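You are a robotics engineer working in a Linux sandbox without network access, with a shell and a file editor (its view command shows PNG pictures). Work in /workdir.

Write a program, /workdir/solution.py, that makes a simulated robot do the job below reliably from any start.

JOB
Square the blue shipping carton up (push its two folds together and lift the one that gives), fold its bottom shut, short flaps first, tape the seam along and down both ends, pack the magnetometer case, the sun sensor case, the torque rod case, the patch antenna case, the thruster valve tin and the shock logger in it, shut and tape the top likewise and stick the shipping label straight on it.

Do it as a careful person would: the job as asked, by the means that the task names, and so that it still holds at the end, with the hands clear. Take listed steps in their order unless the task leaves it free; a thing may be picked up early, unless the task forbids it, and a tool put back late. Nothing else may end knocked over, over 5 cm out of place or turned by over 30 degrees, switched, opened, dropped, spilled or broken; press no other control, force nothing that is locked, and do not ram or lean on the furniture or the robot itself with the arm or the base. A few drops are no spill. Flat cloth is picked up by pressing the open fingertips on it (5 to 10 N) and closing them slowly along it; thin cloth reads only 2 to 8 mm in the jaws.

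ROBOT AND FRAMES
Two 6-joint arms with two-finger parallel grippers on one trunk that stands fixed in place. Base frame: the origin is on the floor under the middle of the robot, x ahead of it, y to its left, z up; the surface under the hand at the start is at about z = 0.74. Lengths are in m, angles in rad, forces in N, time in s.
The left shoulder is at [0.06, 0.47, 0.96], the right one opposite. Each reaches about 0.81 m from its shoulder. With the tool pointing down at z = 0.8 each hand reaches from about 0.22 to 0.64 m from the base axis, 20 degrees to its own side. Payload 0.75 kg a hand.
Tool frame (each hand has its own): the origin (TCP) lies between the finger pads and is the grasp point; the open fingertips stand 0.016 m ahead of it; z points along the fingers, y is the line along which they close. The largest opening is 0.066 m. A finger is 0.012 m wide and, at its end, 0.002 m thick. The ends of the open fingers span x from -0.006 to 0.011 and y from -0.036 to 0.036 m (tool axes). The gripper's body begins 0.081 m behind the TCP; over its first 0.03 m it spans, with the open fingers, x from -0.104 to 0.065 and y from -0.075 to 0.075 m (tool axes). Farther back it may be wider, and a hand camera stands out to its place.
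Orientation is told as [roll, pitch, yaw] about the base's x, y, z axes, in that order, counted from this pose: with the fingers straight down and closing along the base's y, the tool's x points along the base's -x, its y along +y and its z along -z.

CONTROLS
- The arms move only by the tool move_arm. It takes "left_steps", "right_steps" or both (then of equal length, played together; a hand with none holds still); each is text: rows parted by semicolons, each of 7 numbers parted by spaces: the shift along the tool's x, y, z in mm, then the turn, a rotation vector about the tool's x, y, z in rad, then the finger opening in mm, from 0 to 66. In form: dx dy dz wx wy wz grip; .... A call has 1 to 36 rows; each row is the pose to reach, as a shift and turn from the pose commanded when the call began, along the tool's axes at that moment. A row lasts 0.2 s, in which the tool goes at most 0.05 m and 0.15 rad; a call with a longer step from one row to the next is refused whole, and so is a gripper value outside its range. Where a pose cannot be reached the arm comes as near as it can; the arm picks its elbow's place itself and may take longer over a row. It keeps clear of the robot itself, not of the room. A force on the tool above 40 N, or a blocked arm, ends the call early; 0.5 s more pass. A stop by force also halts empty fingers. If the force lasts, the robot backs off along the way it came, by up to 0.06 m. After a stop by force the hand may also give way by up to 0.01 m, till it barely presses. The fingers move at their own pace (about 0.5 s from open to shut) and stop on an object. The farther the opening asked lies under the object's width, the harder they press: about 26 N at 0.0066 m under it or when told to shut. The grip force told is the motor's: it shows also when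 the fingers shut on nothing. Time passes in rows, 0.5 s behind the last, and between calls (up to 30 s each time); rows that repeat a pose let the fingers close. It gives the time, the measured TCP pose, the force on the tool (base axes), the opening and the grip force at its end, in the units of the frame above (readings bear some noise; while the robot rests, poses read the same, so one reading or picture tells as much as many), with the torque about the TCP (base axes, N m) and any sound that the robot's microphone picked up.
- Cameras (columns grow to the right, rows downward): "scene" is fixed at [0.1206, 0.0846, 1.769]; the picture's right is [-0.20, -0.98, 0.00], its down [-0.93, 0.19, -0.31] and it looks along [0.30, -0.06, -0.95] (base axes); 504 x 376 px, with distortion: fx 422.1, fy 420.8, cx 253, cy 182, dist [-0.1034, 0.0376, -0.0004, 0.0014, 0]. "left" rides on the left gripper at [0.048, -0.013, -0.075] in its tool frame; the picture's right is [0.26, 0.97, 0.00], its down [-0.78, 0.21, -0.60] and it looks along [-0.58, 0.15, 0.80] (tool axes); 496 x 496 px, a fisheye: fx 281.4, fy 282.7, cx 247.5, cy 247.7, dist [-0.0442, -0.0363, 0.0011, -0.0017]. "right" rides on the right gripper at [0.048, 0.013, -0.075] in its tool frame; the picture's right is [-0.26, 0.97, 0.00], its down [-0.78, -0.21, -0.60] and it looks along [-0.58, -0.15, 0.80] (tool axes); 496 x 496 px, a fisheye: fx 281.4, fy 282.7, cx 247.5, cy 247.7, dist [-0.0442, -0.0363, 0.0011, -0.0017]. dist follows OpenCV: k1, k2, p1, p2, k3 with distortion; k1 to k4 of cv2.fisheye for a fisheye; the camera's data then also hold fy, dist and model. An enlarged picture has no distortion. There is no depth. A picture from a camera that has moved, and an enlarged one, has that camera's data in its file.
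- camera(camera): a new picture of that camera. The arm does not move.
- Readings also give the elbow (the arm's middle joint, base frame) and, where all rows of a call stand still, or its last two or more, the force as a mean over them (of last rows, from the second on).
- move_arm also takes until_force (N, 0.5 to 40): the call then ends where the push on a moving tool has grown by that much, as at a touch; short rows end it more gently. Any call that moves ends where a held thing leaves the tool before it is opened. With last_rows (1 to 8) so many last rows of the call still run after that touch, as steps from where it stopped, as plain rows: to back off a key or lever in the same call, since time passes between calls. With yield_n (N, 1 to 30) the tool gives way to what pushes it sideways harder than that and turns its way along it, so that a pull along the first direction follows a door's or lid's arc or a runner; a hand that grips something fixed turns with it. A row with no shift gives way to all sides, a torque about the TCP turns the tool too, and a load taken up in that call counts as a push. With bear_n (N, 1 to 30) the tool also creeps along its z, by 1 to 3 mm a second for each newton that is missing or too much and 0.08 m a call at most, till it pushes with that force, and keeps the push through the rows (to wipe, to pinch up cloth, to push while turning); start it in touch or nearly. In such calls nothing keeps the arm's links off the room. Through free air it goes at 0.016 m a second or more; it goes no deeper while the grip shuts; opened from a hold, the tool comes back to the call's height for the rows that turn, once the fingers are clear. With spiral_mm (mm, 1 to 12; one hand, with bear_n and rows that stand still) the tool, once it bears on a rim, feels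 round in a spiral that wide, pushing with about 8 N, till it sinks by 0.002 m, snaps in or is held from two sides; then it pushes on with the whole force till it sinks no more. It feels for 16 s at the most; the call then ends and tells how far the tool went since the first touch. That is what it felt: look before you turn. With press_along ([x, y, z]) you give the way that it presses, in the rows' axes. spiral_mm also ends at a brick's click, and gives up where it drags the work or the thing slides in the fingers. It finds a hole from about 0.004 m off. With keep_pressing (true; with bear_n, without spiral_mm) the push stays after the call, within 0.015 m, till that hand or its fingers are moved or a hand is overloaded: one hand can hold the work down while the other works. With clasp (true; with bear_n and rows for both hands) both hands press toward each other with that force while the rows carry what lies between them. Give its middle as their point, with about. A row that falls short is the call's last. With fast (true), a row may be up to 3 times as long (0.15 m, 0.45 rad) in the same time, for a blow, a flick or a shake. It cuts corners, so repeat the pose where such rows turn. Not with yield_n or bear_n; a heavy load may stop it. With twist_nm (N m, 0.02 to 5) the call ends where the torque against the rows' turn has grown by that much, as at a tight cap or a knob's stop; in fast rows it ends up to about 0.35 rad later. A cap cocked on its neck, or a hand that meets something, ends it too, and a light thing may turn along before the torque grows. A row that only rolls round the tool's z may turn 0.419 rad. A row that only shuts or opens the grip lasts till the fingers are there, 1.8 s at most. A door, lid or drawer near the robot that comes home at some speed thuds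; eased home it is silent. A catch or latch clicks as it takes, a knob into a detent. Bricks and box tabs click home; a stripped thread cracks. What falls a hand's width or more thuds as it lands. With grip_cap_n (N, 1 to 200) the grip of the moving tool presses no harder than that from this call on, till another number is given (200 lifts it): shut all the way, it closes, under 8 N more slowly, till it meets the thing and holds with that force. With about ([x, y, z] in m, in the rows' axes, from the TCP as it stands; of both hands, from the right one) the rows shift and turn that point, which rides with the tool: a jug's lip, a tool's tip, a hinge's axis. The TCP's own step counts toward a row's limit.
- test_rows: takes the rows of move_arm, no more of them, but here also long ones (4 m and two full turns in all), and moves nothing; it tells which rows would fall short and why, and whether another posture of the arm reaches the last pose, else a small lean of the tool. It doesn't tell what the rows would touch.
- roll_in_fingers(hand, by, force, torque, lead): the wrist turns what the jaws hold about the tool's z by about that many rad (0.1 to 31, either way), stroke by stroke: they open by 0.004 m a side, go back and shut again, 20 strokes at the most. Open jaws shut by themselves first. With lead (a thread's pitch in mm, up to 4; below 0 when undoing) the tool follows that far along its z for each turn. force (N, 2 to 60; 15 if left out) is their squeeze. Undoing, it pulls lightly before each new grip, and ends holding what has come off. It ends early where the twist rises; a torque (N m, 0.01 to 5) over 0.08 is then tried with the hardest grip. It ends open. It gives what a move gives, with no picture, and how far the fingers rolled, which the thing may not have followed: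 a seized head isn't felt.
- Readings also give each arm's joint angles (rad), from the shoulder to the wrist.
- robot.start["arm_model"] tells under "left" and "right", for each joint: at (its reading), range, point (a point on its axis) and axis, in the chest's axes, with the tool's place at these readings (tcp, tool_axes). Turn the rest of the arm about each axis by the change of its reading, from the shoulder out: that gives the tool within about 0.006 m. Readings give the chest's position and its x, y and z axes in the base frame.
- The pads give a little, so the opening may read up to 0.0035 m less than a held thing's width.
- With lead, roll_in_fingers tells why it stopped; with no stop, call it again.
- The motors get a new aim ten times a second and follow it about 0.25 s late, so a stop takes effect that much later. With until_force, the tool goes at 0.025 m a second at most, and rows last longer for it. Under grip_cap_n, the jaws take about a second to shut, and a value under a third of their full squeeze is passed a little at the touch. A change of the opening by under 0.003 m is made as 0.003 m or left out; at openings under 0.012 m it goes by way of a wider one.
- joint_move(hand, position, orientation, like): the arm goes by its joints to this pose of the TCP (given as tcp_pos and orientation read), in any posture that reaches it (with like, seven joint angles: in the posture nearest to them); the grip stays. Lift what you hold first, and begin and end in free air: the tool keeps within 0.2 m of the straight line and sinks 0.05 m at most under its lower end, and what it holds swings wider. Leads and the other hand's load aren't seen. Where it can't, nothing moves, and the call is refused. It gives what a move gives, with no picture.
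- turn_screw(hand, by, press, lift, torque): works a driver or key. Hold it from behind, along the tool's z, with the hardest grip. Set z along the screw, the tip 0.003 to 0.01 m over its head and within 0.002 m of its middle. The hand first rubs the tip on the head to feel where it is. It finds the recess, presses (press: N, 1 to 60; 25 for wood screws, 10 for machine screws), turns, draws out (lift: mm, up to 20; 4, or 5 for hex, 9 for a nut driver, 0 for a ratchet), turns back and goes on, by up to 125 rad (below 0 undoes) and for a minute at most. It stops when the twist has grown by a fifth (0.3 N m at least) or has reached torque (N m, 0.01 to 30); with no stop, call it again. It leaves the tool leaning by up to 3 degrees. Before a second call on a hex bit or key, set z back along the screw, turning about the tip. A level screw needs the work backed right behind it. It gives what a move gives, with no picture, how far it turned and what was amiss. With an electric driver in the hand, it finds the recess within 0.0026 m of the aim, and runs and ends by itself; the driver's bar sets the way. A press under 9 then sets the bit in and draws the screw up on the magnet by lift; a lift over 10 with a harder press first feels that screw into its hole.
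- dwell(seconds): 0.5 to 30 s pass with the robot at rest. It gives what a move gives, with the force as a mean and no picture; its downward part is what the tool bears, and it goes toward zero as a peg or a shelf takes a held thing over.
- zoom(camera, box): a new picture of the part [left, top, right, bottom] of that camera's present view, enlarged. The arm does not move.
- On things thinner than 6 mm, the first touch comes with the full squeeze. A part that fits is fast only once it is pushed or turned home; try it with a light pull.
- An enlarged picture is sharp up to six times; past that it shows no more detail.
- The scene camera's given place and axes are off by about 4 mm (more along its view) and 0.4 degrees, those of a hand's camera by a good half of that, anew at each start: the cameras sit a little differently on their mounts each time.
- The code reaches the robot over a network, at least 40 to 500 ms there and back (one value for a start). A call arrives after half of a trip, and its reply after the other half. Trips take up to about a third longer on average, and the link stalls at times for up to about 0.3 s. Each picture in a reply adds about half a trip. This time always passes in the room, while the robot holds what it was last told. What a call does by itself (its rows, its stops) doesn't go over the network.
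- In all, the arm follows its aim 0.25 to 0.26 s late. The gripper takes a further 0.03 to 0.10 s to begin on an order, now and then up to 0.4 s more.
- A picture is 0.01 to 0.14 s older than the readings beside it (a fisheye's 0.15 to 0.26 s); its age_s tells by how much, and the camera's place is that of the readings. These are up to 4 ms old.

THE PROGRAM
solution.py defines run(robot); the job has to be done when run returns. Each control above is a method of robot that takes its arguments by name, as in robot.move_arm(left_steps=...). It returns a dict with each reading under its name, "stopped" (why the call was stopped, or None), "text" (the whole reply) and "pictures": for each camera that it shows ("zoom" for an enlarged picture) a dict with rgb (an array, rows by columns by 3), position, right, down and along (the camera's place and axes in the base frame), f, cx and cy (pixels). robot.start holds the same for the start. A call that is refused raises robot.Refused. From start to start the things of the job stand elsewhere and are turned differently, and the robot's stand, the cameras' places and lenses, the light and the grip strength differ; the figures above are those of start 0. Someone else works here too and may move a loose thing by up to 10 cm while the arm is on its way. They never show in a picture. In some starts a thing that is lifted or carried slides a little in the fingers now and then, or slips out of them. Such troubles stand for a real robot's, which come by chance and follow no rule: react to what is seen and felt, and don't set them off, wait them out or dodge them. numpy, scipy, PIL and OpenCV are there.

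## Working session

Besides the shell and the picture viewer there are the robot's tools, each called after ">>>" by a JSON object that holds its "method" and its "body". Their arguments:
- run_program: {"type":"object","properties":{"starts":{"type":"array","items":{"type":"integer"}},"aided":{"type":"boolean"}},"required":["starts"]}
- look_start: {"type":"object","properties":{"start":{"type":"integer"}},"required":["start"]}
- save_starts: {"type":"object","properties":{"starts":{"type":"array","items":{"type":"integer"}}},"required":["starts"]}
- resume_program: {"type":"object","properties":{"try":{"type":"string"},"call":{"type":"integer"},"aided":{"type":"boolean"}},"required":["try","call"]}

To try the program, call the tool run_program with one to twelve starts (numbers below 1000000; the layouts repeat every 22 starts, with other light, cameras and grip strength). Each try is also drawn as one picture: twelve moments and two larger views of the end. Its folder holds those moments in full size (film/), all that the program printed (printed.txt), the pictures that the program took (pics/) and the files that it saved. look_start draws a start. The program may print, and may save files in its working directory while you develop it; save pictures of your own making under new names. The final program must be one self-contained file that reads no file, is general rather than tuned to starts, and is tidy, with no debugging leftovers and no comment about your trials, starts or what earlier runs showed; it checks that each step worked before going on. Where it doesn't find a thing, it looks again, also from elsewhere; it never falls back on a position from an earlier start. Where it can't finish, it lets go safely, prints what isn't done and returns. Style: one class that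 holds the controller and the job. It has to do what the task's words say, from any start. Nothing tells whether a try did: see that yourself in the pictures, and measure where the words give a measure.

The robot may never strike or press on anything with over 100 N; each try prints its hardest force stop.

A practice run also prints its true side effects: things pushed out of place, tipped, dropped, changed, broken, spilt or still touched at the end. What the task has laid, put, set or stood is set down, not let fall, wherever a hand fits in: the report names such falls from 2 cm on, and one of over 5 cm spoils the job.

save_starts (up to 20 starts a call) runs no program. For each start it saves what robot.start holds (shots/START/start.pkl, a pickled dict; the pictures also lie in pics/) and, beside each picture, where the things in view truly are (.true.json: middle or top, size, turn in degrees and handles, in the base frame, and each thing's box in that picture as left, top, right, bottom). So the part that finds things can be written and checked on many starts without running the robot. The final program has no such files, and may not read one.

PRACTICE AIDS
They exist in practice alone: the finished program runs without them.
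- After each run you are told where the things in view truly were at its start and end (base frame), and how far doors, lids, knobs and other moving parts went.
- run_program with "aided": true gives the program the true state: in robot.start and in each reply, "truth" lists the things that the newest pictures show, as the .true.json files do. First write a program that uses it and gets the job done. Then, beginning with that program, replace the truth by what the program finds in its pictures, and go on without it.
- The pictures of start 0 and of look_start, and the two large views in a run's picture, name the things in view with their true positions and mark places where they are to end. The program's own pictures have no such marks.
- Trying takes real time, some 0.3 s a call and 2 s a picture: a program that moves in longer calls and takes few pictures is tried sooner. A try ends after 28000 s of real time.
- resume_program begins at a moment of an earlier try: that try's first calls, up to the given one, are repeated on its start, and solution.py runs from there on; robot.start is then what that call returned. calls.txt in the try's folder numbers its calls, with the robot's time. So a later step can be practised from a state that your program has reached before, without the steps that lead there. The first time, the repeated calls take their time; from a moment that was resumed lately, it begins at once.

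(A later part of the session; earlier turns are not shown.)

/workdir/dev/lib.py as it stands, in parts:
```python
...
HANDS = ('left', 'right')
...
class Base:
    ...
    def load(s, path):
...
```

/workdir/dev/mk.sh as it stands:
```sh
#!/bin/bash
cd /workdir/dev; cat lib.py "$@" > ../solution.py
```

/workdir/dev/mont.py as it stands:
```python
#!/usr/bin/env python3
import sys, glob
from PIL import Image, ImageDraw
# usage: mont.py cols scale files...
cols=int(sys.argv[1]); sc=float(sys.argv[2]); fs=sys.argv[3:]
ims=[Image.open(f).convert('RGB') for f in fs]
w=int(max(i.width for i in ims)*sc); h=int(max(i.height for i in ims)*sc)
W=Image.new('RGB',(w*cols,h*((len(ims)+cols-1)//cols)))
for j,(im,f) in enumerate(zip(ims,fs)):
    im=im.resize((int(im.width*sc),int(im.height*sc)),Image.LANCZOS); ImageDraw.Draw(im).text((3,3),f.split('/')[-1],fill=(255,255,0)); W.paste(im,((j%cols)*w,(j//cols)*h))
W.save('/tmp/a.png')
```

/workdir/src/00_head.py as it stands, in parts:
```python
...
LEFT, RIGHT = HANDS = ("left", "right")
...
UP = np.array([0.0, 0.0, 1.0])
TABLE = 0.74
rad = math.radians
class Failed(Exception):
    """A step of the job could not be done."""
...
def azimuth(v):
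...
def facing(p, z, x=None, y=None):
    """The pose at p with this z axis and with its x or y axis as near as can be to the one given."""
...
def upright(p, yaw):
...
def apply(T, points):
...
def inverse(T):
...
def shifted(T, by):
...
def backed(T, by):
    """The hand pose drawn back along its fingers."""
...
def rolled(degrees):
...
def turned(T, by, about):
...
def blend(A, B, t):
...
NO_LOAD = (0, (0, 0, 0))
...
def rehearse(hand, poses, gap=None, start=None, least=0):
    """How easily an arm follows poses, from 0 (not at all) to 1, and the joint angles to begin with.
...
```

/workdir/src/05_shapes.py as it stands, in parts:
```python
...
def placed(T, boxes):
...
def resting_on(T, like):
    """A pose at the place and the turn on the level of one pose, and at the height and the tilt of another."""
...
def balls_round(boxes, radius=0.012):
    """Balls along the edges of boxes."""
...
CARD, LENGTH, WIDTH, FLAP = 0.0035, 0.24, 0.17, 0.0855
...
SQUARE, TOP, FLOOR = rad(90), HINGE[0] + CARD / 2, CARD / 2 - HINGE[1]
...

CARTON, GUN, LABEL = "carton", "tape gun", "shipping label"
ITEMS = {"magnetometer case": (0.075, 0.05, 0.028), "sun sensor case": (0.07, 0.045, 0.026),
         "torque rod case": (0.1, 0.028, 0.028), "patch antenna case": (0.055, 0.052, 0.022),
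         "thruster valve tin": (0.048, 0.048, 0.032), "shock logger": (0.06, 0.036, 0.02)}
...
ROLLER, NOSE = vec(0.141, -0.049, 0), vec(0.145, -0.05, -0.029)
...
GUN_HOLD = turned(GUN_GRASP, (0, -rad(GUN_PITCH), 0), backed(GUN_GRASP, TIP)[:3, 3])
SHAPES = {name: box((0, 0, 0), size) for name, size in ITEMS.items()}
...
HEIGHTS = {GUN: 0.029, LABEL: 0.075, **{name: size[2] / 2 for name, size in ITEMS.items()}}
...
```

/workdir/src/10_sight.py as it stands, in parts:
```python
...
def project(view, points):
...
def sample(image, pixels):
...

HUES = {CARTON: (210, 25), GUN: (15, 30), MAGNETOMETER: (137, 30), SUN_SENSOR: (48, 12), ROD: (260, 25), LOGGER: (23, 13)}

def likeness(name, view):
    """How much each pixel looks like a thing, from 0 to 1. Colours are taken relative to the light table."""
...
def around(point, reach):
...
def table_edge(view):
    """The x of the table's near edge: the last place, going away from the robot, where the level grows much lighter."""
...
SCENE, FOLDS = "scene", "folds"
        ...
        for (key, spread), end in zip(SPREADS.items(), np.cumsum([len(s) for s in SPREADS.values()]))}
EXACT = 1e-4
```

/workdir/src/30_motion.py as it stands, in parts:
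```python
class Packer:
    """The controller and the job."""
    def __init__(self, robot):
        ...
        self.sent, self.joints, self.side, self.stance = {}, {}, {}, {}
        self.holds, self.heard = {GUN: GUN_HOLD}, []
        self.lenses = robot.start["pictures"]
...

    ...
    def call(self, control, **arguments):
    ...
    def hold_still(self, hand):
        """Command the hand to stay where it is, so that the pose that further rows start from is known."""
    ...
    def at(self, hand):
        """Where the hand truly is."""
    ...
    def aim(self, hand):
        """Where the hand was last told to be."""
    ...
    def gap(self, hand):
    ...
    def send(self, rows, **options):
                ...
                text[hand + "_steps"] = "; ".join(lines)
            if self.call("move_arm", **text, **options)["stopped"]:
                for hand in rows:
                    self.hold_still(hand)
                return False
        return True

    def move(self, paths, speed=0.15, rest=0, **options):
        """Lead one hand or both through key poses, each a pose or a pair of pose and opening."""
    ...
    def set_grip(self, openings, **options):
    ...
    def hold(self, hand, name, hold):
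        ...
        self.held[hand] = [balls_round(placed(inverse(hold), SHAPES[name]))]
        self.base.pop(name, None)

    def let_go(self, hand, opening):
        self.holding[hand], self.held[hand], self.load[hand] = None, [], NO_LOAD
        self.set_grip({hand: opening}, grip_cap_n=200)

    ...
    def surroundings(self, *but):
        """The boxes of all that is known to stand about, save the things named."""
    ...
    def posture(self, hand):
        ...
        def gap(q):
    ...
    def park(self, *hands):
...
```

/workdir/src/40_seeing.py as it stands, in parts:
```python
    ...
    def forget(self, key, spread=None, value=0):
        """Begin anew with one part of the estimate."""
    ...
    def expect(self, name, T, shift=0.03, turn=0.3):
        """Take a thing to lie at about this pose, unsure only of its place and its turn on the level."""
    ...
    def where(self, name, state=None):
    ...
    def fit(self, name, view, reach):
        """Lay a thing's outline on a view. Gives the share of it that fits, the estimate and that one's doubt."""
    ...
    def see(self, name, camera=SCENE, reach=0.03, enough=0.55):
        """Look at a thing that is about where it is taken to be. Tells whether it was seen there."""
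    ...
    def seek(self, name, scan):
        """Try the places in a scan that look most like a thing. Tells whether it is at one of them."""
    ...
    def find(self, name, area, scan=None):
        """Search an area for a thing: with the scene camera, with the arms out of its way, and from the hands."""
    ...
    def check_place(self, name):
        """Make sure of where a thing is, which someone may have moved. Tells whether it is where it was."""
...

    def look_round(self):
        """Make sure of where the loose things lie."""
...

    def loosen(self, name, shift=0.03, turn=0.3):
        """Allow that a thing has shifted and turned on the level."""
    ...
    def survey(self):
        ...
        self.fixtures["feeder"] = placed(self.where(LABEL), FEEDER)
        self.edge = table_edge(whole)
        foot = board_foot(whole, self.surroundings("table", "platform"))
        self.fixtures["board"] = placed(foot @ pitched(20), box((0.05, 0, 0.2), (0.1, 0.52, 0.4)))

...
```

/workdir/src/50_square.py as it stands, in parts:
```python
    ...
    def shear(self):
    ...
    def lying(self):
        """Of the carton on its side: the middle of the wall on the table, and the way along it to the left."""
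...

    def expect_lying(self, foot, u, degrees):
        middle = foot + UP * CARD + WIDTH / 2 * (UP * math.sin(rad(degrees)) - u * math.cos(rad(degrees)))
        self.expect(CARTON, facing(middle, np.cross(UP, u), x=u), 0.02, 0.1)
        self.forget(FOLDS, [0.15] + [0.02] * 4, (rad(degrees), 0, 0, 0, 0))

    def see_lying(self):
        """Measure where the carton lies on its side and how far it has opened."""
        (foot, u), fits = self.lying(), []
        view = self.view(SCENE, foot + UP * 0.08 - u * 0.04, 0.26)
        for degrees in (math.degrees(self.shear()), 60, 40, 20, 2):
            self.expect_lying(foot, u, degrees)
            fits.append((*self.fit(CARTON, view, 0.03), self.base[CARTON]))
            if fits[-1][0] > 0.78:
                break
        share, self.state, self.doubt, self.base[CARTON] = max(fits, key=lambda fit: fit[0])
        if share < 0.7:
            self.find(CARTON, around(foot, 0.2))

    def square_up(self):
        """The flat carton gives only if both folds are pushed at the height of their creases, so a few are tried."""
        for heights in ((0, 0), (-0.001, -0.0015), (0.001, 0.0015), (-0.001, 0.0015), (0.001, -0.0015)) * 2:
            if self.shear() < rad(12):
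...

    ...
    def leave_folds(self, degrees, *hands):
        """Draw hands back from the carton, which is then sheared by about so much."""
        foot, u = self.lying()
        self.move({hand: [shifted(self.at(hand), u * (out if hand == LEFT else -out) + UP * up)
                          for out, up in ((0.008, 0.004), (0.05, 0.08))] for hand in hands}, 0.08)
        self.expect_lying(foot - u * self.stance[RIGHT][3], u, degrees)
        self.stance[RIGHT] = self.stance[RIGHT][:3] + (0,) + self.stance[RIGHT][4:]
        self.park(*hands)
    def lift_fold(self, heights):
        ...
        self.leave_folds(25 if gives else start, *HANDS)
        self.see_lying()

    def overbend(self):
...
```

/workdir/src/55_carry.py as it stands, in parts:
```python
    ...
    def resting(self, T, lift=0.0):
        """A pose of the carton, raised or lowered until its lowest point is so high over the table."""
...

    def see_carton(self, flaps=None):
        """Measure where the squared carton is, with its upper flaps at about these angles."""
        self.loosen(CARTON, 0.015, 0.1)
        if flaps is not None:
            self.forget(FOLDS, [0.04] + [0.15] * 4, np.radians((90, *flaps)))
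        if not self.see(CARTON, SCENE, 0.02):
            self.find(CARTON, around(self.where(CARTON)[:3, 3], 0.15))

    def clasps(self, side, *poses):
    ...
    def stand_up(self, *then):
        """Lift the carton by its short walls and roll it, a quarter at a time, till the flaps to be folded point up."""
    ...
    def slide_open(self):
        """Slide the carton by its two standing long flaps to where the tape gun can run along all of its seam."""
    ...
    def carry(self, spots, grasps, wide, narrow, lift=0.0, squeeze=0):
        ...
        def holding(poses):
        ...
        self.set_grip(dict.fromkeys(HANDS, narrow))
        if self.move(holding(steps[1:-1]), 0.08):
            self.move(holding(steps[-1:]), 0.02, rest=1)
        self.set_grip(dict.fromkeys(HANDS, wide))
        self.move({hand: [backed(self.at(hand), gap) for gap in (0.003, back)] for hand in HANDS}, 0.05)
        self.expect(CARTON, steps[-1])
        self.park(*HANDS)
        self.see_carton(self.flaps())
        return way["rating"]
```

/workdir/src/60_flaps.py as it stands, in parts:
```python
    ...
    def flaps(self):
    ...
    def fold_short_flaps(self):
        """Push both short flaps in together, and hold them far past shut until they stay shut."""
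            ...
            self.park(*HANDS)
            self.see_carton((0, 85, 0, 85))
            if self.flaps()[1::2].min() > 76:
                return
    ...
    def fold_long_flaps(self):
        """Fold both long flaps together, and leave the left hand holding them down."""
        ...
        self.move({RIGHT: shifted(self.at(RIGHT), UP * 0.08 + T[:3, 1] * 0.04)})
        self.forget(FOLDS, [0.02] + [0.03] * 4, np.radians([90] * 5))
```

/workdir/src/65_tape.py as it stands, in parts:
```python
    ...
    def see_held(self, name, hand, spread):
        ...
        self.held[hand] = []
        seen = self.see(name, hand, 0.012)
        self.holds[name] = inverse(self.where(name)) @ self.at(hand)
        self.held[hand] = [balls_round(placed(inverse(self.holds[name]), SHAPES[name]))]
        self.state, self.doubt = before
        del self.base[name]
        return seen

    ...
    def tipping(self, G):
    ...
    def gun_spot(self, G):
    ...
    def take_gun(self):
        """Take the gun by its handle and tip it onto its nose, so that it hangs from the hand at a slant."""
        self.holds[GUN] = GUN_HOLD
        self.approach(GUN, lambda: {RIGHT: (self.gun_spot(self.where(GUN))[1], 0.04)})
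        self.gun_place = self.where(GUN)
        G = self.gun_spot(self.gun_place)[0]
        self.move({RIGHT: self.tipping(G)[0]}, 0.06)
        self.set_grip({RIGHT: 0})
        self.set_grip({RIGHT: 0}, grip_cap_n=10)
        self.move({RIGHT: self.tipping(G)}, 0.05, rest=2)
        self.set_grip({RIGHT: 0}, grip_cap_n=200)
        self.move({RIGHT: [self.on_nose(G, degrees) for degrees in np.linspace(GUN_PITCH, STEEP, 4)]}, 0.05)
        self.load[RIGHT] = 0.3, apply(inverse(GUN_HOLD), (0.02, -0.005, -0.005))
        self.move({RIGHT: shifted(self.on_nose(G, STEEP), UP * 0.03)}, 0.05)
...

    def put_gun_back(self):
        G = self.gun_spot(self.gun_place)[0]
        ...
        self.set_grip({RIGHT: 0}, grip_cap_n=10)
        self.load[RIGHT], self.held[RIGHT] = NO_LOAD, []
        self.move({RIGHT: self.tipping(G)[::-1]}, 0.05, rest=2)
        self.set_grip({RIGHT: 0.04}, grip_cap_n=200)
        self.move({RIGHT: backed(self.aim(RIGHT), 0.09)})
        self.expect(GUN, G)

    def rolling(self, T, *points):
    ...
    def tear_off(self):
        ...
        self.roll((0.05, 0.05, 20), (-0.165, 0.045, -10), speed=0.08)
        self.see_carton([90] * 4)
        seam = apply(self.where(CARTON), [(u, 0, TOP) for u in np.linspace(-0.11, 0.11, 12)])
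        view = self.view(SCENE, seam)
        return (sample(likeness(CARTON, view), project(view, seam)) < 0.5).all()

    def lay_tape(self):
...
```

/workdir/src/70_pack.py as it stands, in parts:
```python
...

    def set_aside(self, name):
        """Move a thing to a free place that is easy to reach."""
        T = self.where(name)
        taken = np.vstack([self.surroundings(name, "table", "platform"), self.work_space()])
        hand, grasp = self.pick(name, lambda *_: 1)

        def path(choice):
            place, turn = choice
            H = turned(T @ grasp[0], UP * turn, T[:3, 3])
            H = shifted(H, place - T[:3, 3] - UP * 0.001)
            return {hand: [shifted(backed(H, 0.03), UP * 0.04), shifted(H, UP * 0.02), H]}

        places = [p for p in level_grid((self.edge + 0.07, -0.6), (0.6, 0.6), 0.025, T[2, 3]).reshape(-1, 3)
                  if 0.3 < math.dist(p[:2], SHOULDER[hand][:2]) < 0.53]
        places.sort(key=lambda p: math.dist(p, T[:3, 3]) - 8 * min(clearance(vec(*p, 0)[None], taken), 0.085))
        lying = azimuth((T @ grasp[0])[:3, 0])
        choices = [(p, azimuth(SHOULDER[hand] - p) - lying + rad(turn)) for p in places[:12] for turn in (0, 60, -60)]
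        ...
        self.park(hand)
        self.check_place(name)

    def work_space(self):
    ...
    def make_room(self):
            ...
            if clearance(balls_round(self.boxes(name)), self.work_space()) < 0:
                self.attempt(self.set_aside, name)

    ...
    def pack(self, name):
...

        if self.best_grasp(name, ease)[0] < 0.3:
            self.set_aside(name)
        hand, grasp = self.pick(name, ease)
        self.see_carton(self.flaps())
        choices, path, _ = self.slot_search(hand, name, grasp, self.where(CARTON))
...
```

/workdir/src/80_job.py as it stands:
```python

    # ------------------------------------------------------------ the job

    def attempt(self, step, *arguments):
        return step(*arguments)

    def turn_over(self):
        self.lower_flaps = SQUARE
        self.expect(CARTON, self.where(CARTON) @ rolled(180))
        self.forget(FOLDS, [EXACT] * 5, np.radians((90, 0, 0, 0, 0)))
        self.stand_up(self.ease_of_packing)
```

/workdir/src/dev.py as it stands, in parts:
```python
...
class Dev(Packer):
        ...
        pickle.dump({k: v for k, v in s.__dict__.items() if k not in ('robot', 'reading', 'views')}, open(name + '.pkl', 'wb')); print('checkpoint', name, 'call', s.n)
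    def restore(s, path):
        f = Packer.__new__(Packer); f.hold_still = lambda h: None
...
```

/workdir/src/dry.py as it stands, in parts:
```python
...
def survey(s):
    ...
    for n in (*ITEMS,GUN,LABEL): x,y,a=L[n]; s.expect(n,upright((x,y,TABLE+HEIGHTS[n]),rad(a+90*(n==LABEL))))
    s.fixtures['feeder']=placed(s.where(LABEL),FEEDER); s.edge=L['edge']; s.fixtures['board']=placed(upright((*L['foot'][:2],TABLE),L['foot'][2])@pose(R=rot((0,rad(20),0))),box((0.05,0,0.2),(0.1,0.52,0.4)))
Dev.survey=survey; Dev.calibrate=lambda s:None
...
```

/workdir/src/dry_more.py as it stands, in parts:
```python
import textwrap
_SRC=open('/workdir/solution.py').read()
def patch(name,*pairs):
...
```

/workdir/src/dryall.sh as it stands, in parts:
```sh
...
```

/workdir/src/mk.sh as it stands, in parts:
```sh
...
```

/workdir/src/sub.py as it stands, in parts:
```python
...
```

```bash
cd /workdir/src; python3 - <<'E'
from sub import sub
sub('30_motion.py',
("""            if self.call("move_arm", **text, **options)["stopped"]:
                for hand in rows:
                    self.hold_still(hand)
                return False
        return True
""","""            stopped = self.call("move_arm", **text, **options)["stopped"]
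            for hand in rows if stopped else ():
                self.hold_still(hand)
            for hand, name in self.holding.items():
                if name and ("left the tool" in str(stopped) if name == LABEL else self.gap(hand) < 0.008):
                    self.lose(hand)
            if stopped:
                return False
        return True
"""),
("    def let_go(self, hand, opening):",'''    def lose(self, hand):
        name = self.holding[hand]
        T = self.at(hand) @ inverse(self.holds[name])
        self.expect(name, upright((*T[:2, 3], TABLE + HEIGHTS[name]), azimuth(T[:3, 0])))
        self.let_go(hand, 0.04)
        raise Failed(f"the {name} slipped out of the {hand} hand")

    def let_go(self, hand, opening):'''))
sub('50_square.py',
('''    def expect_lying(self, foot, u, degrees):
        middle = foot + UP * CARD + WIDTH / 2 * (UP * math.sin(rad(degrees)) - u * math.cos(rad(degrees)))
        self.expect(CARTON, facing(middle, np.cross(UP, u), x=u), 0.02, 0.1)
        self.forget(FOLDS, [0.15] + [0.02] * 4, (rad(degrees), 0, 0, 0, 0))
''','''    def sheared(self, degrees, drift=0):
        """The pose and the folds' angles of the carton on its side, opened by so much and pushed to the right."""
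        foot, u = self.lying()
        middle = foot + UP * CARD - u * drift + WIDTH / 2 * (UP * math.sin(rad(degrees)) - u * math.cos(rad(degrees)))
        return facing(middle, np.cross(UP, u), x=u), (degrees, 0, 0, 0, 0)
'''),
('''        (foot, u), fits = self.lying(), []
        view = self.view(SCENE, foot + UP * 0.08 - u * 0.04, 0.26)
        for degrees in (math.degrees(self.shear()), 60, 40, 20, 2):
            self.expect_lying(foot, u, degrees)
            fits.append((*self.fit(CARTON, view, 0.03), self.base[CARTON]))
            if fits[-1][0] > 0.78:
                break
        share, self.state, self.doubt, self.base[CARTON] = max(fits, key=lambda fit: fit[0])
        if share < 0.7:
            self.find(CARTON, around(foot, 0.2))
''','''        self.see_guesses([self.sheared(degrees) for degrees in (math.degrees(self.shear()), 60, 40, 20, 2, 90)], LYING)
'''),
('''        foot, u = self.lying()
        self.move({hand: [shifted(self.at(hand), u''','''        u = self.lying()[1]
        self.move({hand: [shifted(self.at(hand), u'''),
("        self.expect_lying(foot - u * self.stance[RIGHT][3], u, degrees)\n","        self.expect_carton(*self.sheared(degrees, self.stance[RIGHT][3]), LYING)\n"),
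('''        for heights in ((0, 0),''','''        self.see_lying()
        for heights in ((0, 0),'''))
sub('10_sight.py',("EXACT = 1e-4\n","EXACT = 1e-4\nLYING, STANDING = [0.15] + [0.02] * 4, [0.04] + [0.15] * 4  # how unsure a guess at the shear and the flaps is\n"))
sub('40_seeing.py',
("    def look_round(self):",'''    def expect_carton(self, T, folds, spread=STANDING):
        self.expect(CARTON, T, 0.02, 0.1)
        self.forget(FOLDS, spread, np.radians(folds))

    def see_guesses(self, guesses, spread=STANDING):
        """Find the carton by the best of some guesses at its pose and at the angles of its shear and its upper flaps."""
        view, fits = self.view(SCENE, [T[:3, 3] for T, _ in guesses], 0.24), []
        for search in (False, True):
            for T, folds in guesses:
                self.expect_carton(T, folds, spread)
                if search:
                    self.seek(CARTON, [(view, around(T[:3, 3], 0.15))])
                fits.append((*self.fit(CARTON, view, 0.01 if search else 0.025), self.base[CARTON]))
                if fits[-1][0] > 0.78:
                    break
            share, self.state, self.doubt, self.base[CARTON] = max(fits, key=lambda fit: fit[0])
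            if share > 0.7:
                return
        self.check_place(CARTON)

    def look_round(self):'''))
sub('55_carry.py',
('''    def see_carton(self, flaps=None):
        """Measure where the squared carton is, with its upper flaps at about these angles."""
        self.loosen(CARTON, 0.015, 0.1)
        if flaps is not None:
            self.forget(FOLDS, [0.04] + [0.15] * 4, np.radians((90, *flaps)))
        if not self.see(CARTON, SCENE, 0.02):
            self.find(CARTON, around(self.where(CARTON)[:3, 3], 0.15))
''','''    def see_carton(self, *flaps):
        """Measure where the squared carton is; its upper flaps are as they were, or at one of these sets of angles."""
        T = self.resting(self.where(CARTON))
        self.see_guesses([(T, (90, *angles)) for angles in flaps or [self.flaps()]])
'''),
('''        if self.move(holding(steps[1:-1]), 0.08):
            self.move(holding(steps[-1:]), 0.02, rest=1)
''','''        if self.move(holding(steps[1:-1]), 0.08):
            self.move(holding(steps[-1:]), 0.02, rest=1)
        else:
            self.move({hand: shifted(self.aim(hand), -UP * lift) for hand in HANDS}, 0.03)
'''),
('''        self.expect(CARTON, steps[-1])
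        self.park(*HANDS)
        self.see_carton(self.flaps())
''','''        self.expect(CARTON, steps[-1])
        self.park(*HANDS)
        between = [blend(steps[0], steps[-1], t) for t in (0.7, 0.3)]
        poses = steps[-1], steps[0], *[resting_on(T, end) for T in between for end in (steps[-1], steps[0])]
        self.see_guesses([(T, (90, *self.flaps())) for T in poses])
'''))
sub('60_flaps.py',
("            self.see_carton((0, 85, 0, 85))\n","            self.see_carton((0, 85, 0, 85), (0, 55, 0, 55), (0, 0, 0, 0))\n"),
("        self.forget(FOLDS, [0.02] + [0.03] * 4, np.radians([90] * 5))\n","""        self.forget(FOLDS, STANDING, np.radians([90] * 5))
        self.park(RIGHT)
        self.see_carton()
        if self.flaps()[::2].min() < 80:
            raise Failed("the long flaps aren't shut")
"""))
sub('65_tape.py',
('''        seen = self.see(name, hand, 0.012)
        self.holds[name] = inverse(self.where(name)) @ self.at(hand)
        self.held[hand] = [balls_round(placed(inverse(self.holds[name]), SHAPES[name]))]
        self.state, self.doubt = before
        del self.base[name]
''','''        seen = self.see(name, hand, 0.012) or self.see(name, hand, 0.04)
        self.hold(hand, name, inverse(self.where(name)) @ self.at(hand))
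        self.state, self.doubt = before
'''),
("""        self.gun_place = self.where(GUN)
        G = self.gun_spot(self.gun_place)[0]
        self.move({RIGHT: self.tipping(G)[0]}, 0.06)
        self.set_grip({RIGHT: 0})
""","""        G = self.gun_spot(self.where(GUN))[0]
        self.move({RIGHT: self.tipping(G)[0]}, 0.06)
        self.set_grip({RIGHT: 0})
        if abs(self.gap(RIGHT) - 0.022) > 0.004:
            raise Failed("the tape gun's handle isn't between the fingers")
"""),
("""        self.set_grip({RIGHT: 0}, grip_cap_n=200)
""","""        self.set_grip({RIGHT: 0}, grip_cap_n=200)
        self.hold(RIGHT, GUN, GUN_HOLD)
"""),
("""        self.holds[GUN] = GUN_HOLD
""","""        self.holds[GUN] = GUN_HOLD
        self.check_place(GUN)
"""),
("""        self.load[RIGHT], self.held[RIGHT] = NO_LOAD, []
        self.move({RIGHT: self.tipping(G)[::-1]}, 0.05, rest=2)
        self.set_grip({RIGHT: 0.04}, grip_cap_n=200)
        self.move({RIGHT: backed(self.aim(RIGHT), 0.09)})
        self.expect(GUN, G)
""","""        self.load[RIGHT] = NO_LOAD
        self.move({RIGHT: self.tipping(G)[::-1]}, 0.05, rest=2)
        self.let_go(RIGHT, 0.04)
        self.move({RIGHT: backed(self.aim(RIGHT), 0.09)})
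        self.expect(GUN, G)
        self.holds[GUN] = GUN_HOLD
        self.park(RIGHT)
"""),
("        self.see_carton([90] * 4)\n","        self.see_carton([90] * 4, (48, 90, 48, 90))\n"),
("        return (sample(likeness(CARTON, view), project(view, seam)) < 0.5).all()\n","        return (sample(likeness(TAPE, view), project(view, seam)) > 0.5).all()\n"))
sub('40_seeing.py',('''        self.edge = table_edge(whole)
''','''        self.gun_place, self.edge = self.where(GUN), table_edge(whole)
'''))
sub('05_shapes.py',('CARTON, GUN, LABEL = "carton", "tape gun", "shipping label"','CARTON, GUN, TAPE, LABEL = "carton", "tape gun", "tape", "shipping label"'))
sub('10_sight.py',("HUES = {CARTON: (210, 25), GUN: (15, 30), ","HUES = {CARTON: (210, 25), GUN: (15, 30), TAPE: (30, 20), "))
sub('70_pack.py',('''    def set_aside(self, name):
        """Move a thing to a free place that is easy to reach."""
        T = self.where(name)
        taken = np.vstack([self.surroundings(name, "table", "platform"), self.work_space()])
        hand, grasp = self.pick(name, lambda *_: 1)

        def path(choice):
            place, turn = choice
            H = turned(T @ grasp[0], UP * turn, T[:3, 3])
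''','''    def set_aside(self, name):
        self.check_place(name)
        self.put_aside(self.pick(name, lambda *_: 1)[0])

    def put_aside(self, hand):
        """Set what a hand holds down on a free place that is easy to reach."""
        name = self.holding[hand]
        T, hold = self.taken_from[name], self.holds[name]
        taken = np.vstack([self.surroundings("table", "platform"), self.work_space()])

        def path(choice):
            place, turn = choice
            H = turned(T @ hold, UP * turn, T[:3, 3])
'''),
("azimuth((T @ grasp[0])[:3, 0])","azimuth((T @ hold)[:3, 0])"),
('''        if self.best_grasp(name, ease)[0] < 0.3:''','''        self.check_place(name)
        if self.best_grasp(name, ease)[0] < 0.3:'''),
("self.see_carton(self.flaps())","self.see_carton()"))
sub('30_motion.py',("        self.base.pop(name, None)\n","        self.taken_from.setdefault(name, self.where(name))\n        del self.base[name]\n"),
("        self.holding[hand], self.held[hand], self.load[hand] = None, [], NO_LOAD\n","        self.taken_from.pop(self.holding[hand], None)\n        self.holding[hand], self.held[hand], self.load[hand] = None, [], NO_LOAD\n"),
("self.holds, self.heard = {GUN: GUN_HOLD}, []","self.holds, self.taken_from, self.heard = {GUN: GUN_HOLD}, {}, []"))
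open('80_job.py','w').write('''
    # ------------------------------------------------------------ the job

    def shut_and_tape(self):
        """Fold the upper flaps, the short ones first, and tape them, going on from where they are seen to be."""
        self.see_carton(self.flaps(), *[(a, 88, b, 88) for a, b in ((0, 0), (48, 48), (90, 48), (48, 90))], (0, 0, 0, 0))
        if self.flaps()[1::2].min() < 76:
            self.fold_short_flaps()
        if self.flaps()[::2].max() < 20:
            self.slide_open()
        self.fold_long_flaps()
        self.take_gun()
        self.lay_tape()

    def turn_over(self):
        if not self.lower_flaps:
            self.lower_flaps = SQUARE
            self.expect_carton(self.where(CARTON) @ rolled(180), (90, 0, 0, 0, 0))
        self.make_room()
        self.stand_up(self.ease_of_packing)

    def clear_hands(self):
        """Draw the hands back from what they touch, lay down what they hold, and park them."""
        for hand in sorted(HANDS, key=lambda hand: bool(self.holding[hand])):
            name, T = self.holding[hand], self.at(hand)
            if not name and self.reading[hand + "_grip_force"] > 5:
                self.let_go(hand, self.gap(hand) + 0.015)
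            path = [T, backed(T, 0.008), shifted(backed(T, 0.012), UP * 0.06)]
            if T[2, 3] < 1 and rehearse(hand, path, start=self.posture(hand))[0]:
                self.move({hand: path}, 0.06)
            if name == GUN:
                self.lift_gun()
                self.put_gun_back()
            elif name in ITEMS:
                self.put_aside(hand)
            self.park(hand)

    def attempt(self, step, *arguments):
        """Do a step. After a mishap, clear the hands and begin it anew, twice at the most."""
        for last in (False, False, True):
            try:
                return step(*arguments)
            except (Failed, self.robot.Refused) as mishap:
                print(f"Mishap: {mishap}.")
                self.clear_hands()
                if last:
                    raise Failed(mishap) from None

    def steps(self):
        return [("find the things", self.survey), ("check the arms by their cameras", self.calibrate),
                ("make room", self.make_room), ("square the carton up", self.square_up),
                ("stand it bottom up", self.stand_up), ("shut and tape its bottom", self.shut_and_tape),
                ("put the tape gun down", self.return_gun), ("turn the carton over", self.turn_over),
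                *[("pack the " + name, self.pack, name) for name in ITEMS],
                ("shut and tape the top", self.shut_and_tape), ("put the tape gun back", self.return_gun),
                ("stick the label on", self.label)]

    def do_job(self):
        steps = self.steps()
        try:
            while steps:
                self.attempt(*steps[0][1:])
                del steps[0]
            print("The carton is packed, taped and labelled.")
        except (Failed, self.robot.Refused) as mishap:
            print(f"Stopped: {mishap}. Not done: {', '.join(words for words, *_ in steps)}.")


def run(robot):
    Packer(robot).do_job()
''')
sub('65_tape.py',("    def put_gun_back(self):",'''    def lift_gun(self):
        """Take the gun from wherever it is at the carton to where the stroke begins."""
        T = self.where(CARTON)
        along, across, height = apply(inverse(T) @ self.at(RIGHT) @ inverse(self.holds[GUN]), ROLLER)
        if abs(across) < 0.05:
            self.roll((along, max(height - TOP, 0.04), along * 200), (-0.165, 0.045, -10), speed=0.06)

    def return_gun(self):
        if self.holding[RIGHT]:
            self.put_gun_back()

    def put_gun_back(self):'''))
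open('75_label.py','a').write('''
    def label(self):
        self.see_carton()
        if not self.holding[RIGHT]:
            self.take_label()
        self.stick_label()
''')
sub('70_pack.py',("                self.attempt(self.set_aside, name)","                self.set_aside(name)"))
open('y.py','w').write('''def run(robot, first=0, load=None, last=99):
    def go(s):
        for i, (words, *step) in list(enumerate(s.steps()))[first:last + 1]:
            print('==', i, words); s.attempt(*step); s.told(); s.checkpoint('s%d' % i)
            if i in (4, 5, 7, 14): T = s.where(CARTON); print('NOTE %.2f,%.2f,%d' % (*T[:2, 3], round(math.degrees(azimuth(T[:3, 0])))), 'e%.2f' % s.ease_of_taping(T) if i in (5, 14) else '')
            if i in (6, 8, 9, 10, 11, 12, 13, 15, 16): s.shot('p%02d' % i, SCENE, s.where(CARTON)[:3, 3] + UP * 0.04, 0.17)
    stages(robot, go, load=load)
''')
sub('dev.py',("    def restore(s, path):","    def checkpoint(s, name): s.last = np.r_[s.reading['time'], s.reading['left_tcp_pos'], s.reading['right_tcp_pos']]; s.save(name)\n    def restore(s, path):"))
E
sed -i 's/Mishap\\|//; s/Failed\\|Error/Mishap\\|Failed\\|Error/' dryall.sh; ./mk.sh y.py; time ./dry.py 0 | grep -v easiest | cut -c1-160 | tail -50
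```

```text
== go
== 0 find the things
checkpoint s0 call 4
== 1 check the arms by their cameras
checkpoint s1 call 4
== 2 make room
checkpoint s2 call 19
== 3 square the carton up
checkpoint s3 call 55
== 4 stand it bottom up
checkpoint s4 call 73
NOTE 0.35,0.00,90 
== 5 shut and tape its bottom
Mishap: the tape gun's handle isn't between the fingers.
Mishap: the tape gun's handle isn't between the fingers.
Mishap: the tape gun's handle isn't between the fingers.
Traceback (most recent call last):
  File "<string>", line 2012, in stages
  File "<string>", line 2066, in go
  File "<string>", line 1913, in attempt
Failed: the tape gun's handle isn't between the fingers

dry end 0 423.2
real	0m5.166s
user	0m5.248s
sys	0m0.085s
```

```bash
cd /workdir/src; cat >> dry_more.py <<'E'
patch('take_gun',('abs(self.gap(RIGHT) - 0.022) > 0.004','False'))
E
sed -i "s/s.edge=L\['edge'\];/s.edge=L['edge']; s.gun_place=s.where(GUN);/" dry.py; time ./dry.py 0 | grep -v "easiest\|checkp" | cut -c1-160 | tail -30
```

```text
== go
== 0 find the things
== 1 check the arms by their cameras
== 2 make room
== 3 square the carton up
== 4 stand it bottom up
NOTE 0.35,0.00,90 
== 5 shut and tape its bottom
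Traceback (most recent call last):
  File "<string>", line 2012, in stages
  File "<string>", line 2067, in go
  File "<string>", line 1565, in ease_of_taping
  File "<string>", line 813, in where
KeyError: 'tape gun'

dry end 0 462.5000000000003
real	0m4.859s
user	0m4.995s
sys	0m0.064s
```

```bash
cd /workdir/src; sed -i "s/if i in (4, 5, 7, 14)/if i in (4, 6, 7, 15)/; s/if i in (5, 14) else/if i in (6, 15) else/" y.py; ./mk.sh y.py; ./dry.py 0 | grep -v "easiest\|checkp" | cut -c1-160 | tail -18
```

```text
== 4 stand it bottom up
NOTE 0.35,0.00,90 
== 5 shut and tape its bottom
== 6 put the tape gun down
NOTE 0.35,-0.16,135 e0.90
== 7 turn the carton over
NOTE 0.35,0.00,90 
== 8 pack the magnetometer case
== 9 pack the sun sensor case
== 10 pack the torque rod case
== 11 pack the patch antenna case
== 12 pack the thruster valve tin
== 13 pack the shock logger
== 14 shut and tape the top
== 15 put the tape gun back
NOTE 0.35,-0.10,145 e0.51
== 16 stick the label on
dry end 0 1191.8999999999996
```

```bash
cd /workdir/src; cp ../solution.py /tmp/sol_dry.py; sed -i "s#open('/workdir/solution.py')#open(os.environ.get('SOL','/workdir/solution.py'))#" dry.py dry_more.py; (SOL=/tmp/sol_dry.py N=8 ./dryall.sh > /tmp/dryall.txt 2>&1 &) ; echo started
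```

```text
started
```

>>> {"method": "run_program", "body": {"starts": [2,9], "aided": true}}

```text
start 2: the program ran to its end; ended at 1415 s after 544 calls; force stops 2, the hardest at 57 N; side effects: none; picture: runs/096_start2/film.png
truly, at the start (base frame, m): blue shipping carton middle [0.418, 0.073, 0.742], turned -103.0 degrees; magnetometer case middle [0.372, 0.307, 0.754], turned 64.0 degrees; blue shipping carton inside top [0.374, 0.083, 0.828], turned -103.0 degrees; sun sensor case middle [0.615, 0.26, 0.753], turned -177.0 degrees; torque rod case middle [0.668, 0.43, 0.754], turned -19.0 degrees; patch antenna case middle [0.534, 0.288, 0.751], turned 175.0 degrees; thruster valve tin middle [0.454, 0.323, 0.756], turned -95.0 degrees; shock logger middle [0.411, 0.509, 0.75], turned -163.0 degrees; shipping label middle [0.696, -0.345, 0.815], turned -66.0 degrees; blue shipping carton back bottom flap middle [0.288, -0.072, 0.752], turned to 0.0 degrees (shut 90.0, open 0.0); blue shipping carton back wall middle [0.38, -0.093, 0.752], turned to 178.0 degrees (shut 90.0, open 0.0); blue shipping carton front bottom flap middle [0.326, 0.094, 0.742], turned to 0.0 degrees (shut 90.0, open 0.0); blue shipping carton left bottom flap middle [0.338, 0.127, 0.749], turned to 0.0 degrees (shut 90.0, open 0.0); blue shipping carton back top flap middle [0.471, -0.114, 0.752], turned to 0.0 degrees (shut 90.0, open 0.0); blue shipping carton left wall middle [0.426, 0.107, 0.749], turned to 2.0 degrees (shut 90.0, open 0.0); blue shipping carton front top flap middle [0.509, 0.052, 0.742], turned to 0.0 degrees (shut 90.0, open 0.0)
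truly, at the end (base frame, m): blue shipping carton middle [0.392, -0.016, 0.792], turned -21.0 degrees; magnetometer case middle [0.443, -0.092, 0.761], turned 155.0 degrees; blue shipping carton inside top [0.361, -0.097, 0.748], turned -21.0 degrees; sun sensor case middle [0.371, -0.057, 0.758], turned 161.0 degrees; torque rod case middle [0.404, -0.156, 0.761], turned -22.0 degrees; patch antenna case middle [0.302, -0.034, 0.758], turned -108.0 degrees; thruster valve tin middle [0.335, -0.129, 0.759], turned -30.0 degrees; shock logger middle [0.278, -0.1, 0.757], turned 155.0 degrees; shipping label middle [0.343, -0.136, 0.845], turned 70.0 degrees
truly, parts that move: blue shipping carton back bottom flap turns from 90 (shut) to 0 (open) degrees: 0 at the start, -1 to 90.3 on the way, 90 at the end; blue shipping carton back wall turns from 90 (shut) to 0 (open) degrees: 178 at the start, 45 to 178 on the way, 89.2 at the end; blue shipping carton front bottom flap turns from 90 (shut) to 0 (open) degrees: 0 at the start, 0 to 90.3 on the way, 90 at the end; blue shipping carton left bottom flap turns from 90 (shut) to 0 (open) degrees: 0 at the start, 0 to 148.3 on the way, 89.7 at the end; blue shipping carton back top flap turns from 90 (shut) to 0 (open) degrees: 0 at the start, -1.6 to 90.3 on the way, 90 at the end; blue shipping carton left wall turns from 90 (shut) to 0 (open) degrees: 2 at the start, 2 to 92.1 on the way, 90.8 at the end; blue shipping carton front top flap turns from 90 (shut) to 0 (open) degrees: 0 at the start, -0.8 to 90.3 on the way, 90.2 at the end; blue shipping carton left top flap turns from 90 (shut) to 0 (open) degrees: 0 at the start, 0 to 143.6 on the way, 89.9 at the end

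start 9: the program ran to its end; ended at 665 s after 322 calls; force stops 0; side effects: none; picture: runs/096_start9/film.png
truly, at the start (base frame, m): blue shipping carton middle [0.349, -0.078, 0.742], turned -73.0 degrees; magnetometer case middle [0.572, -0.044, 0.754], turned -29.0 degrees; blue shipping carton inside top [0.306, -0.091, 0.828], turned -73.0 degrees; sun sensor case middle [0.438, 0.152, 0.753], turned 23.0 degrees; torque rod case middle [0.387, 0.322, 0.754], turned -88.0 degrees; patch antenna case middle [0.525, 0.33, 0.751], turned 83.0 degrees; thruster valve tin middle [0.591, 0.186, 0.756], turned 72.0 degrees; shock logger middle [0.433, 0.23, 0.75], turned 7.0 degrees; shipping label middle [0.687, -0.4, 0.815], turned -109.0 degrees; blue shipping carton left bottom flap middle [0.252, -0.07, 0.749], turned to 0.0 degrees (shut 90.0, open 0.0); blue shipping carton front bottom flap middle [0.259, -0.105, 0.742], turned to 0.0 degrees (shut 90.0, open 0.0); blue shipping carton left wall middle [0.338, -0.044, 0.749], turned to 2.0 degrees (shut 90.0, open 0.0); blue shipping carton left top flap middle [0.425, -0.019, 0.749], turned to 0.0 degrees (shut 90.0, open 0.0); blue shipping carton back bottom flap middle [0.307, -0.268, 0.752], turned to 0.0 degrees (shut 90.0, open 0.0); blue shipping carton front top flap middle [0.438, -0.051, 0.742], turned to 0.0 degrees (shut 90.0, open 0.0); blue shipping carton back wall middle [0.397, -0.241, 0.752], turned to 178.0 degrees (shut 90.0, open 0.0)
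truly, at the end (base frame, m): blue shipping carton middle [0.294, -0.212, 0.876], turned -45.0 degrees; magnetometer case middle [0.572, -0.044, 0.754], turned -29.0 degrees; blue shipping carton inside top [0.355, -0.15, 0.921], turned -45.0 degrees; sun sensor case middle [0.313, 0.222, 0.753], turned -44.0 degrees; torque rod case middle [0.387, 0.322, 0.754], turned -88.0 degrees; patch antenna case middle [0.525, 0.33, 0.751], turned 83.0 degrees; thruster valve tin middle [0.591, 0.186, 0.756], turned 72.0 degrees; shock logger middle [0.433, 0.23, 0.75], turned 7.0 degrees; shipping label middle [0.687, -0.4, 0.815], turned -109.0 degrees
truly, parts that move: blue shipping carton left bottom flap turns from 90 (shut) to 0 (open) degrees: 0 at the start, 0 to 150.1 on the way, 91.3 at the end; blue shipping carton front bottom flap turns from 90 (shut) to 0 (open) degrees: 0 at the start, -0.5 to 90.4 on the way, 90.2 at the end; blue shipping carton left wall turns from 90 (shut) to 0 (open) degrees: 2 at the start, 2 to 92.1 on the way, 92 at the end; blue shipping carton left top flap turns from 90 (shut) to 0 (open) degrees: 0 at the start, 0 to 0 on the way, 0 at the end; blue shipping carton back bottom flap turns from 90 (shut) to 0 (open) degrees: 0 at the start, -0.6 to 90.3 on the way, 90.3 at the end; blue shipping carton front top flap turns from 90 (shut) to 0 (open) degrees: 0 at the start, -1.1 to 2.8 on the way, 0.7 at the end; blue shipping carton back wall turns from 90 (shut) to 0 (open) degrees: 178 at the start, 45 to 178 on the way, 88 at the end; blue shipping carton back top flap turns from 90 (shut) to 0 (open) degrees: 0 at the start, -1.2 to 1.7 on the way, 1.7 at the end
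```

```bash
cat /tmp/dryall.txt | sed 's/NOTE //g' | cut -c1-220; cd /workdir/runs; ls -d 096*
```

```text
0: == 16 stick the label on 0.35,0.00,90  0.35,-0.16,135 e0.90 0.35,0.00,90  0.35,-0.10,145 e0.51  dry end 0 1191.8
1: == 16 stick the label on 0.35,0.00,90  0.35,-0.16,135 e0.90 0.35,0.04,90  0.35,-0.10,145 e0.51  dry end 1 1223.7
2: == 16 stick the label on 0.35,0.00,90  0.32,-0.10,145 e0.86 0.35,0.04,90  0.35,-0.10,145 e0.51  dry end 2 1172.5
3: == 16 stick the label on 0.39,0.00,90  0.39,-0.16,135 e0.65 0.39,0.04,105  0.39,-0.13,135 e0.51 Mishap: there is no room to lay the label. Mishap: there is no room to lay the label. Mishap: there is no room to lay the
4: == 16 stick the label on 0.35,0.00,90  0.32,-0.10,145 e0.86 0.35,0.04,90  0.35,-0.10,145 e0.51  dry end 4 1193.4
5: == 16 stick the label on 0.35,0.00,90  0.35,-0.16,135 e0.90 0.35,0.00,90  0.35,-0.10,145 e0.51  dry end 5 1169.4
6: == 16 stick the label on 0.35,0.00,90  0.35,-0.16,135 e0.90 0.38,0.00,90  0.35,-0.10,145 e0.51 Mishap: there is no room to take the label. Mishap: there is no room to take the label. Mishap: there is no room to take t
7: == 16 stick the label on Mishap: there is no clear way for the right hand. 0.35,0.04,90  0.32,-0.10,145 e0.86 0.42,0.04,90  0.35,-0.10,145 e0.51  dry end 7 1235.9
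8: == 16 stick the label on 0.35,0.00,90  0.35,-0.16,135 e0.90 0.35,0.00,90  0.35,-0.10,145 e0.51  dry end 8 1220.3
9: == 8 pack the magnetometer case 0.35,-0.04,90  0.35,-0.16,135 e0.90 0.38,0.04,90  Mishap: there is no room to take the magnetometer case. Mishap: there is no room to take the magnetometer case. Mishap: there is no roo
10: == 8 pack the magnetometer case 0.35,0.00,90  0.35,-0.16,135 e0.90 0.35,0.00,90  Mishap: there is no room to take the magnetometer case. Mishap: there is no room to take the magnetometer case. Mishap: there is no roo
11: == 10 pack the torque rod case 0.35,0.00,90  0.32,-0.10,145 e0.86 0.42,0.04,90  Mishap: there is no room to take the torque rod case. Mishap: there is no room to take the torque rod case. Mishap: there is no room to 
12: == 10 pack the torque rod case 0.35,0.00,90  0.32,-0.10,145 e0.86 0.35,0.04,90  Mishap: there is no room to take the torque rod case. Mishap: there is no room to take the torque rod case. Mishap: there is no room to 
13: == 16 stick the label on 0.35,0.00,90  0.35,-0.16,135 e0.90 0.35,0.00,90  0.35,-0.10,145 e0.51  dry end 13 1267.
14: == 16 stick the label on 0.35,0.00,90  0.35,-0.07,145 e0.34 0.35,0.00,90  0.35,-0.07,145 e0.51  dry end 14 1214.
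15: == 16 stick the label on 0.35,0.00,90  0.32,-0.10,145 e0.86 0.35,0.00,90  0.35,-0.10,145 e0.51  dry end 15 1179.
16: == 16 stick the label on 0.35,0.00,90  0.35,-0.16,135 e0.90 0.35,0.04,90  0.35,-0.10,145 e0.51  dry end 16 1240.
17: == 16 stick the label on 0.35,0.00,90  0.35,-0.16,135 e0.90 0.35,0.04,90  0.35,-0.10,145 e0.51  dry end 17 1190.
18: == 16 stick the label on 0.35,0.00,90  0.35,-0.16,135 e0.90 0.35,0.00,90  0.35,-0.10,145 e0.51  dry end 18 1194.
19: == 16 stick the label on 0.35,0.00,90  0.32,-0.10,145 e0.86 0.42,0.04,90  0.35,-0.10,145 e0.51  dry end 19 1175.
096_start2
096_start9
```

```bash
cd /workdir/runs/096_start2; grep -v "mv |\|  <\|easiest\|fit \|truth\|^  File\|^    [~a-z]" log.txt | cut -c1-190; python3 /workdir/dev/mont.py 5 0.75 p06.png p08.png p09.png p10.png p11.png p12.png p13.png p15.png p16.png
```

```text
== go
== 0 find the things
checkpoint s0 call 17
== 1 check the arms by their cameras
checkpoint s1 call 43
== 2 make room
checkpoint s2 call 43
== 3 square the carton up
[52] t=88 STOP stopped in row 11 (right hand): the force on the tool passed its limit at 44 N (the readings are fro | l [0.446 0.197 0.742] e[ 2 -1  6] F[-4  2  4] g0.0/25 | r [ 0.35  -0.213
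checkpoint s3 call 81
== 4 stand it bottom up
checkpoint s4 call 100
NOTE 0.35,-0.00,90 
== 5 shut and tape its bottom
checkpoint s5 call 206
== 6 put the tape gun down
[215] t=553 STOP stopped in row 18 (right hand): the force on the tool passed its limit at 57 N (the readings are fro | l [0.148 0.609 1.042] e[-3 -2 -1] F[1 0 1] g40.0 | r [ 0.363 -0.348  0
checkpoint s6 call 219
NOTE 0.35,-0.10,153 e0.00
== 7 turn the carton over
checkpoint s7 call 288
NOTE 0.35,0.03,91 
== 8 pack the magnetometer case
Mishap: something is in the way of the magnetometer case.
checkpoint s8 call 322
== 9 pack the sun sensor case
checkpoint s9 call 337
== 10 pack the torque rod case
   why ['T', 0.028, 0] left 
   why ['T', 0.028, 0] left 
   why ['T', 0.028, 0] left 
   why ['T', 0.028, 0] left 
   why ['T', 0.028, 0] left 
   why ['T', 0.028, 0] left 
checkpoint s10 call 352
== 11 pack the patch antenna case
checkpoint s11 call 367
== 12 pack the thruster valve tin
checkpoint s12 call 382
== 13 pack the shock logger
checkpoint s13 call 397
== 14 shut and tape the top
checkpoint s14 call 506
== 15 put the tape gun back
checkpoint s15 call 516
NOTE 0.36,-0.10,159 e0.00
== 16 stick the label on
checkpoint s16 call 543
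[544] t=1415 end | l [0.149 0.61  1.041] e[-2 -1 -2] F[1 2 2] g0.0/26 | r [ 0.149 -0.611  1.044] e[-2  0  1] F[ 2 -2  3] g12.0
```

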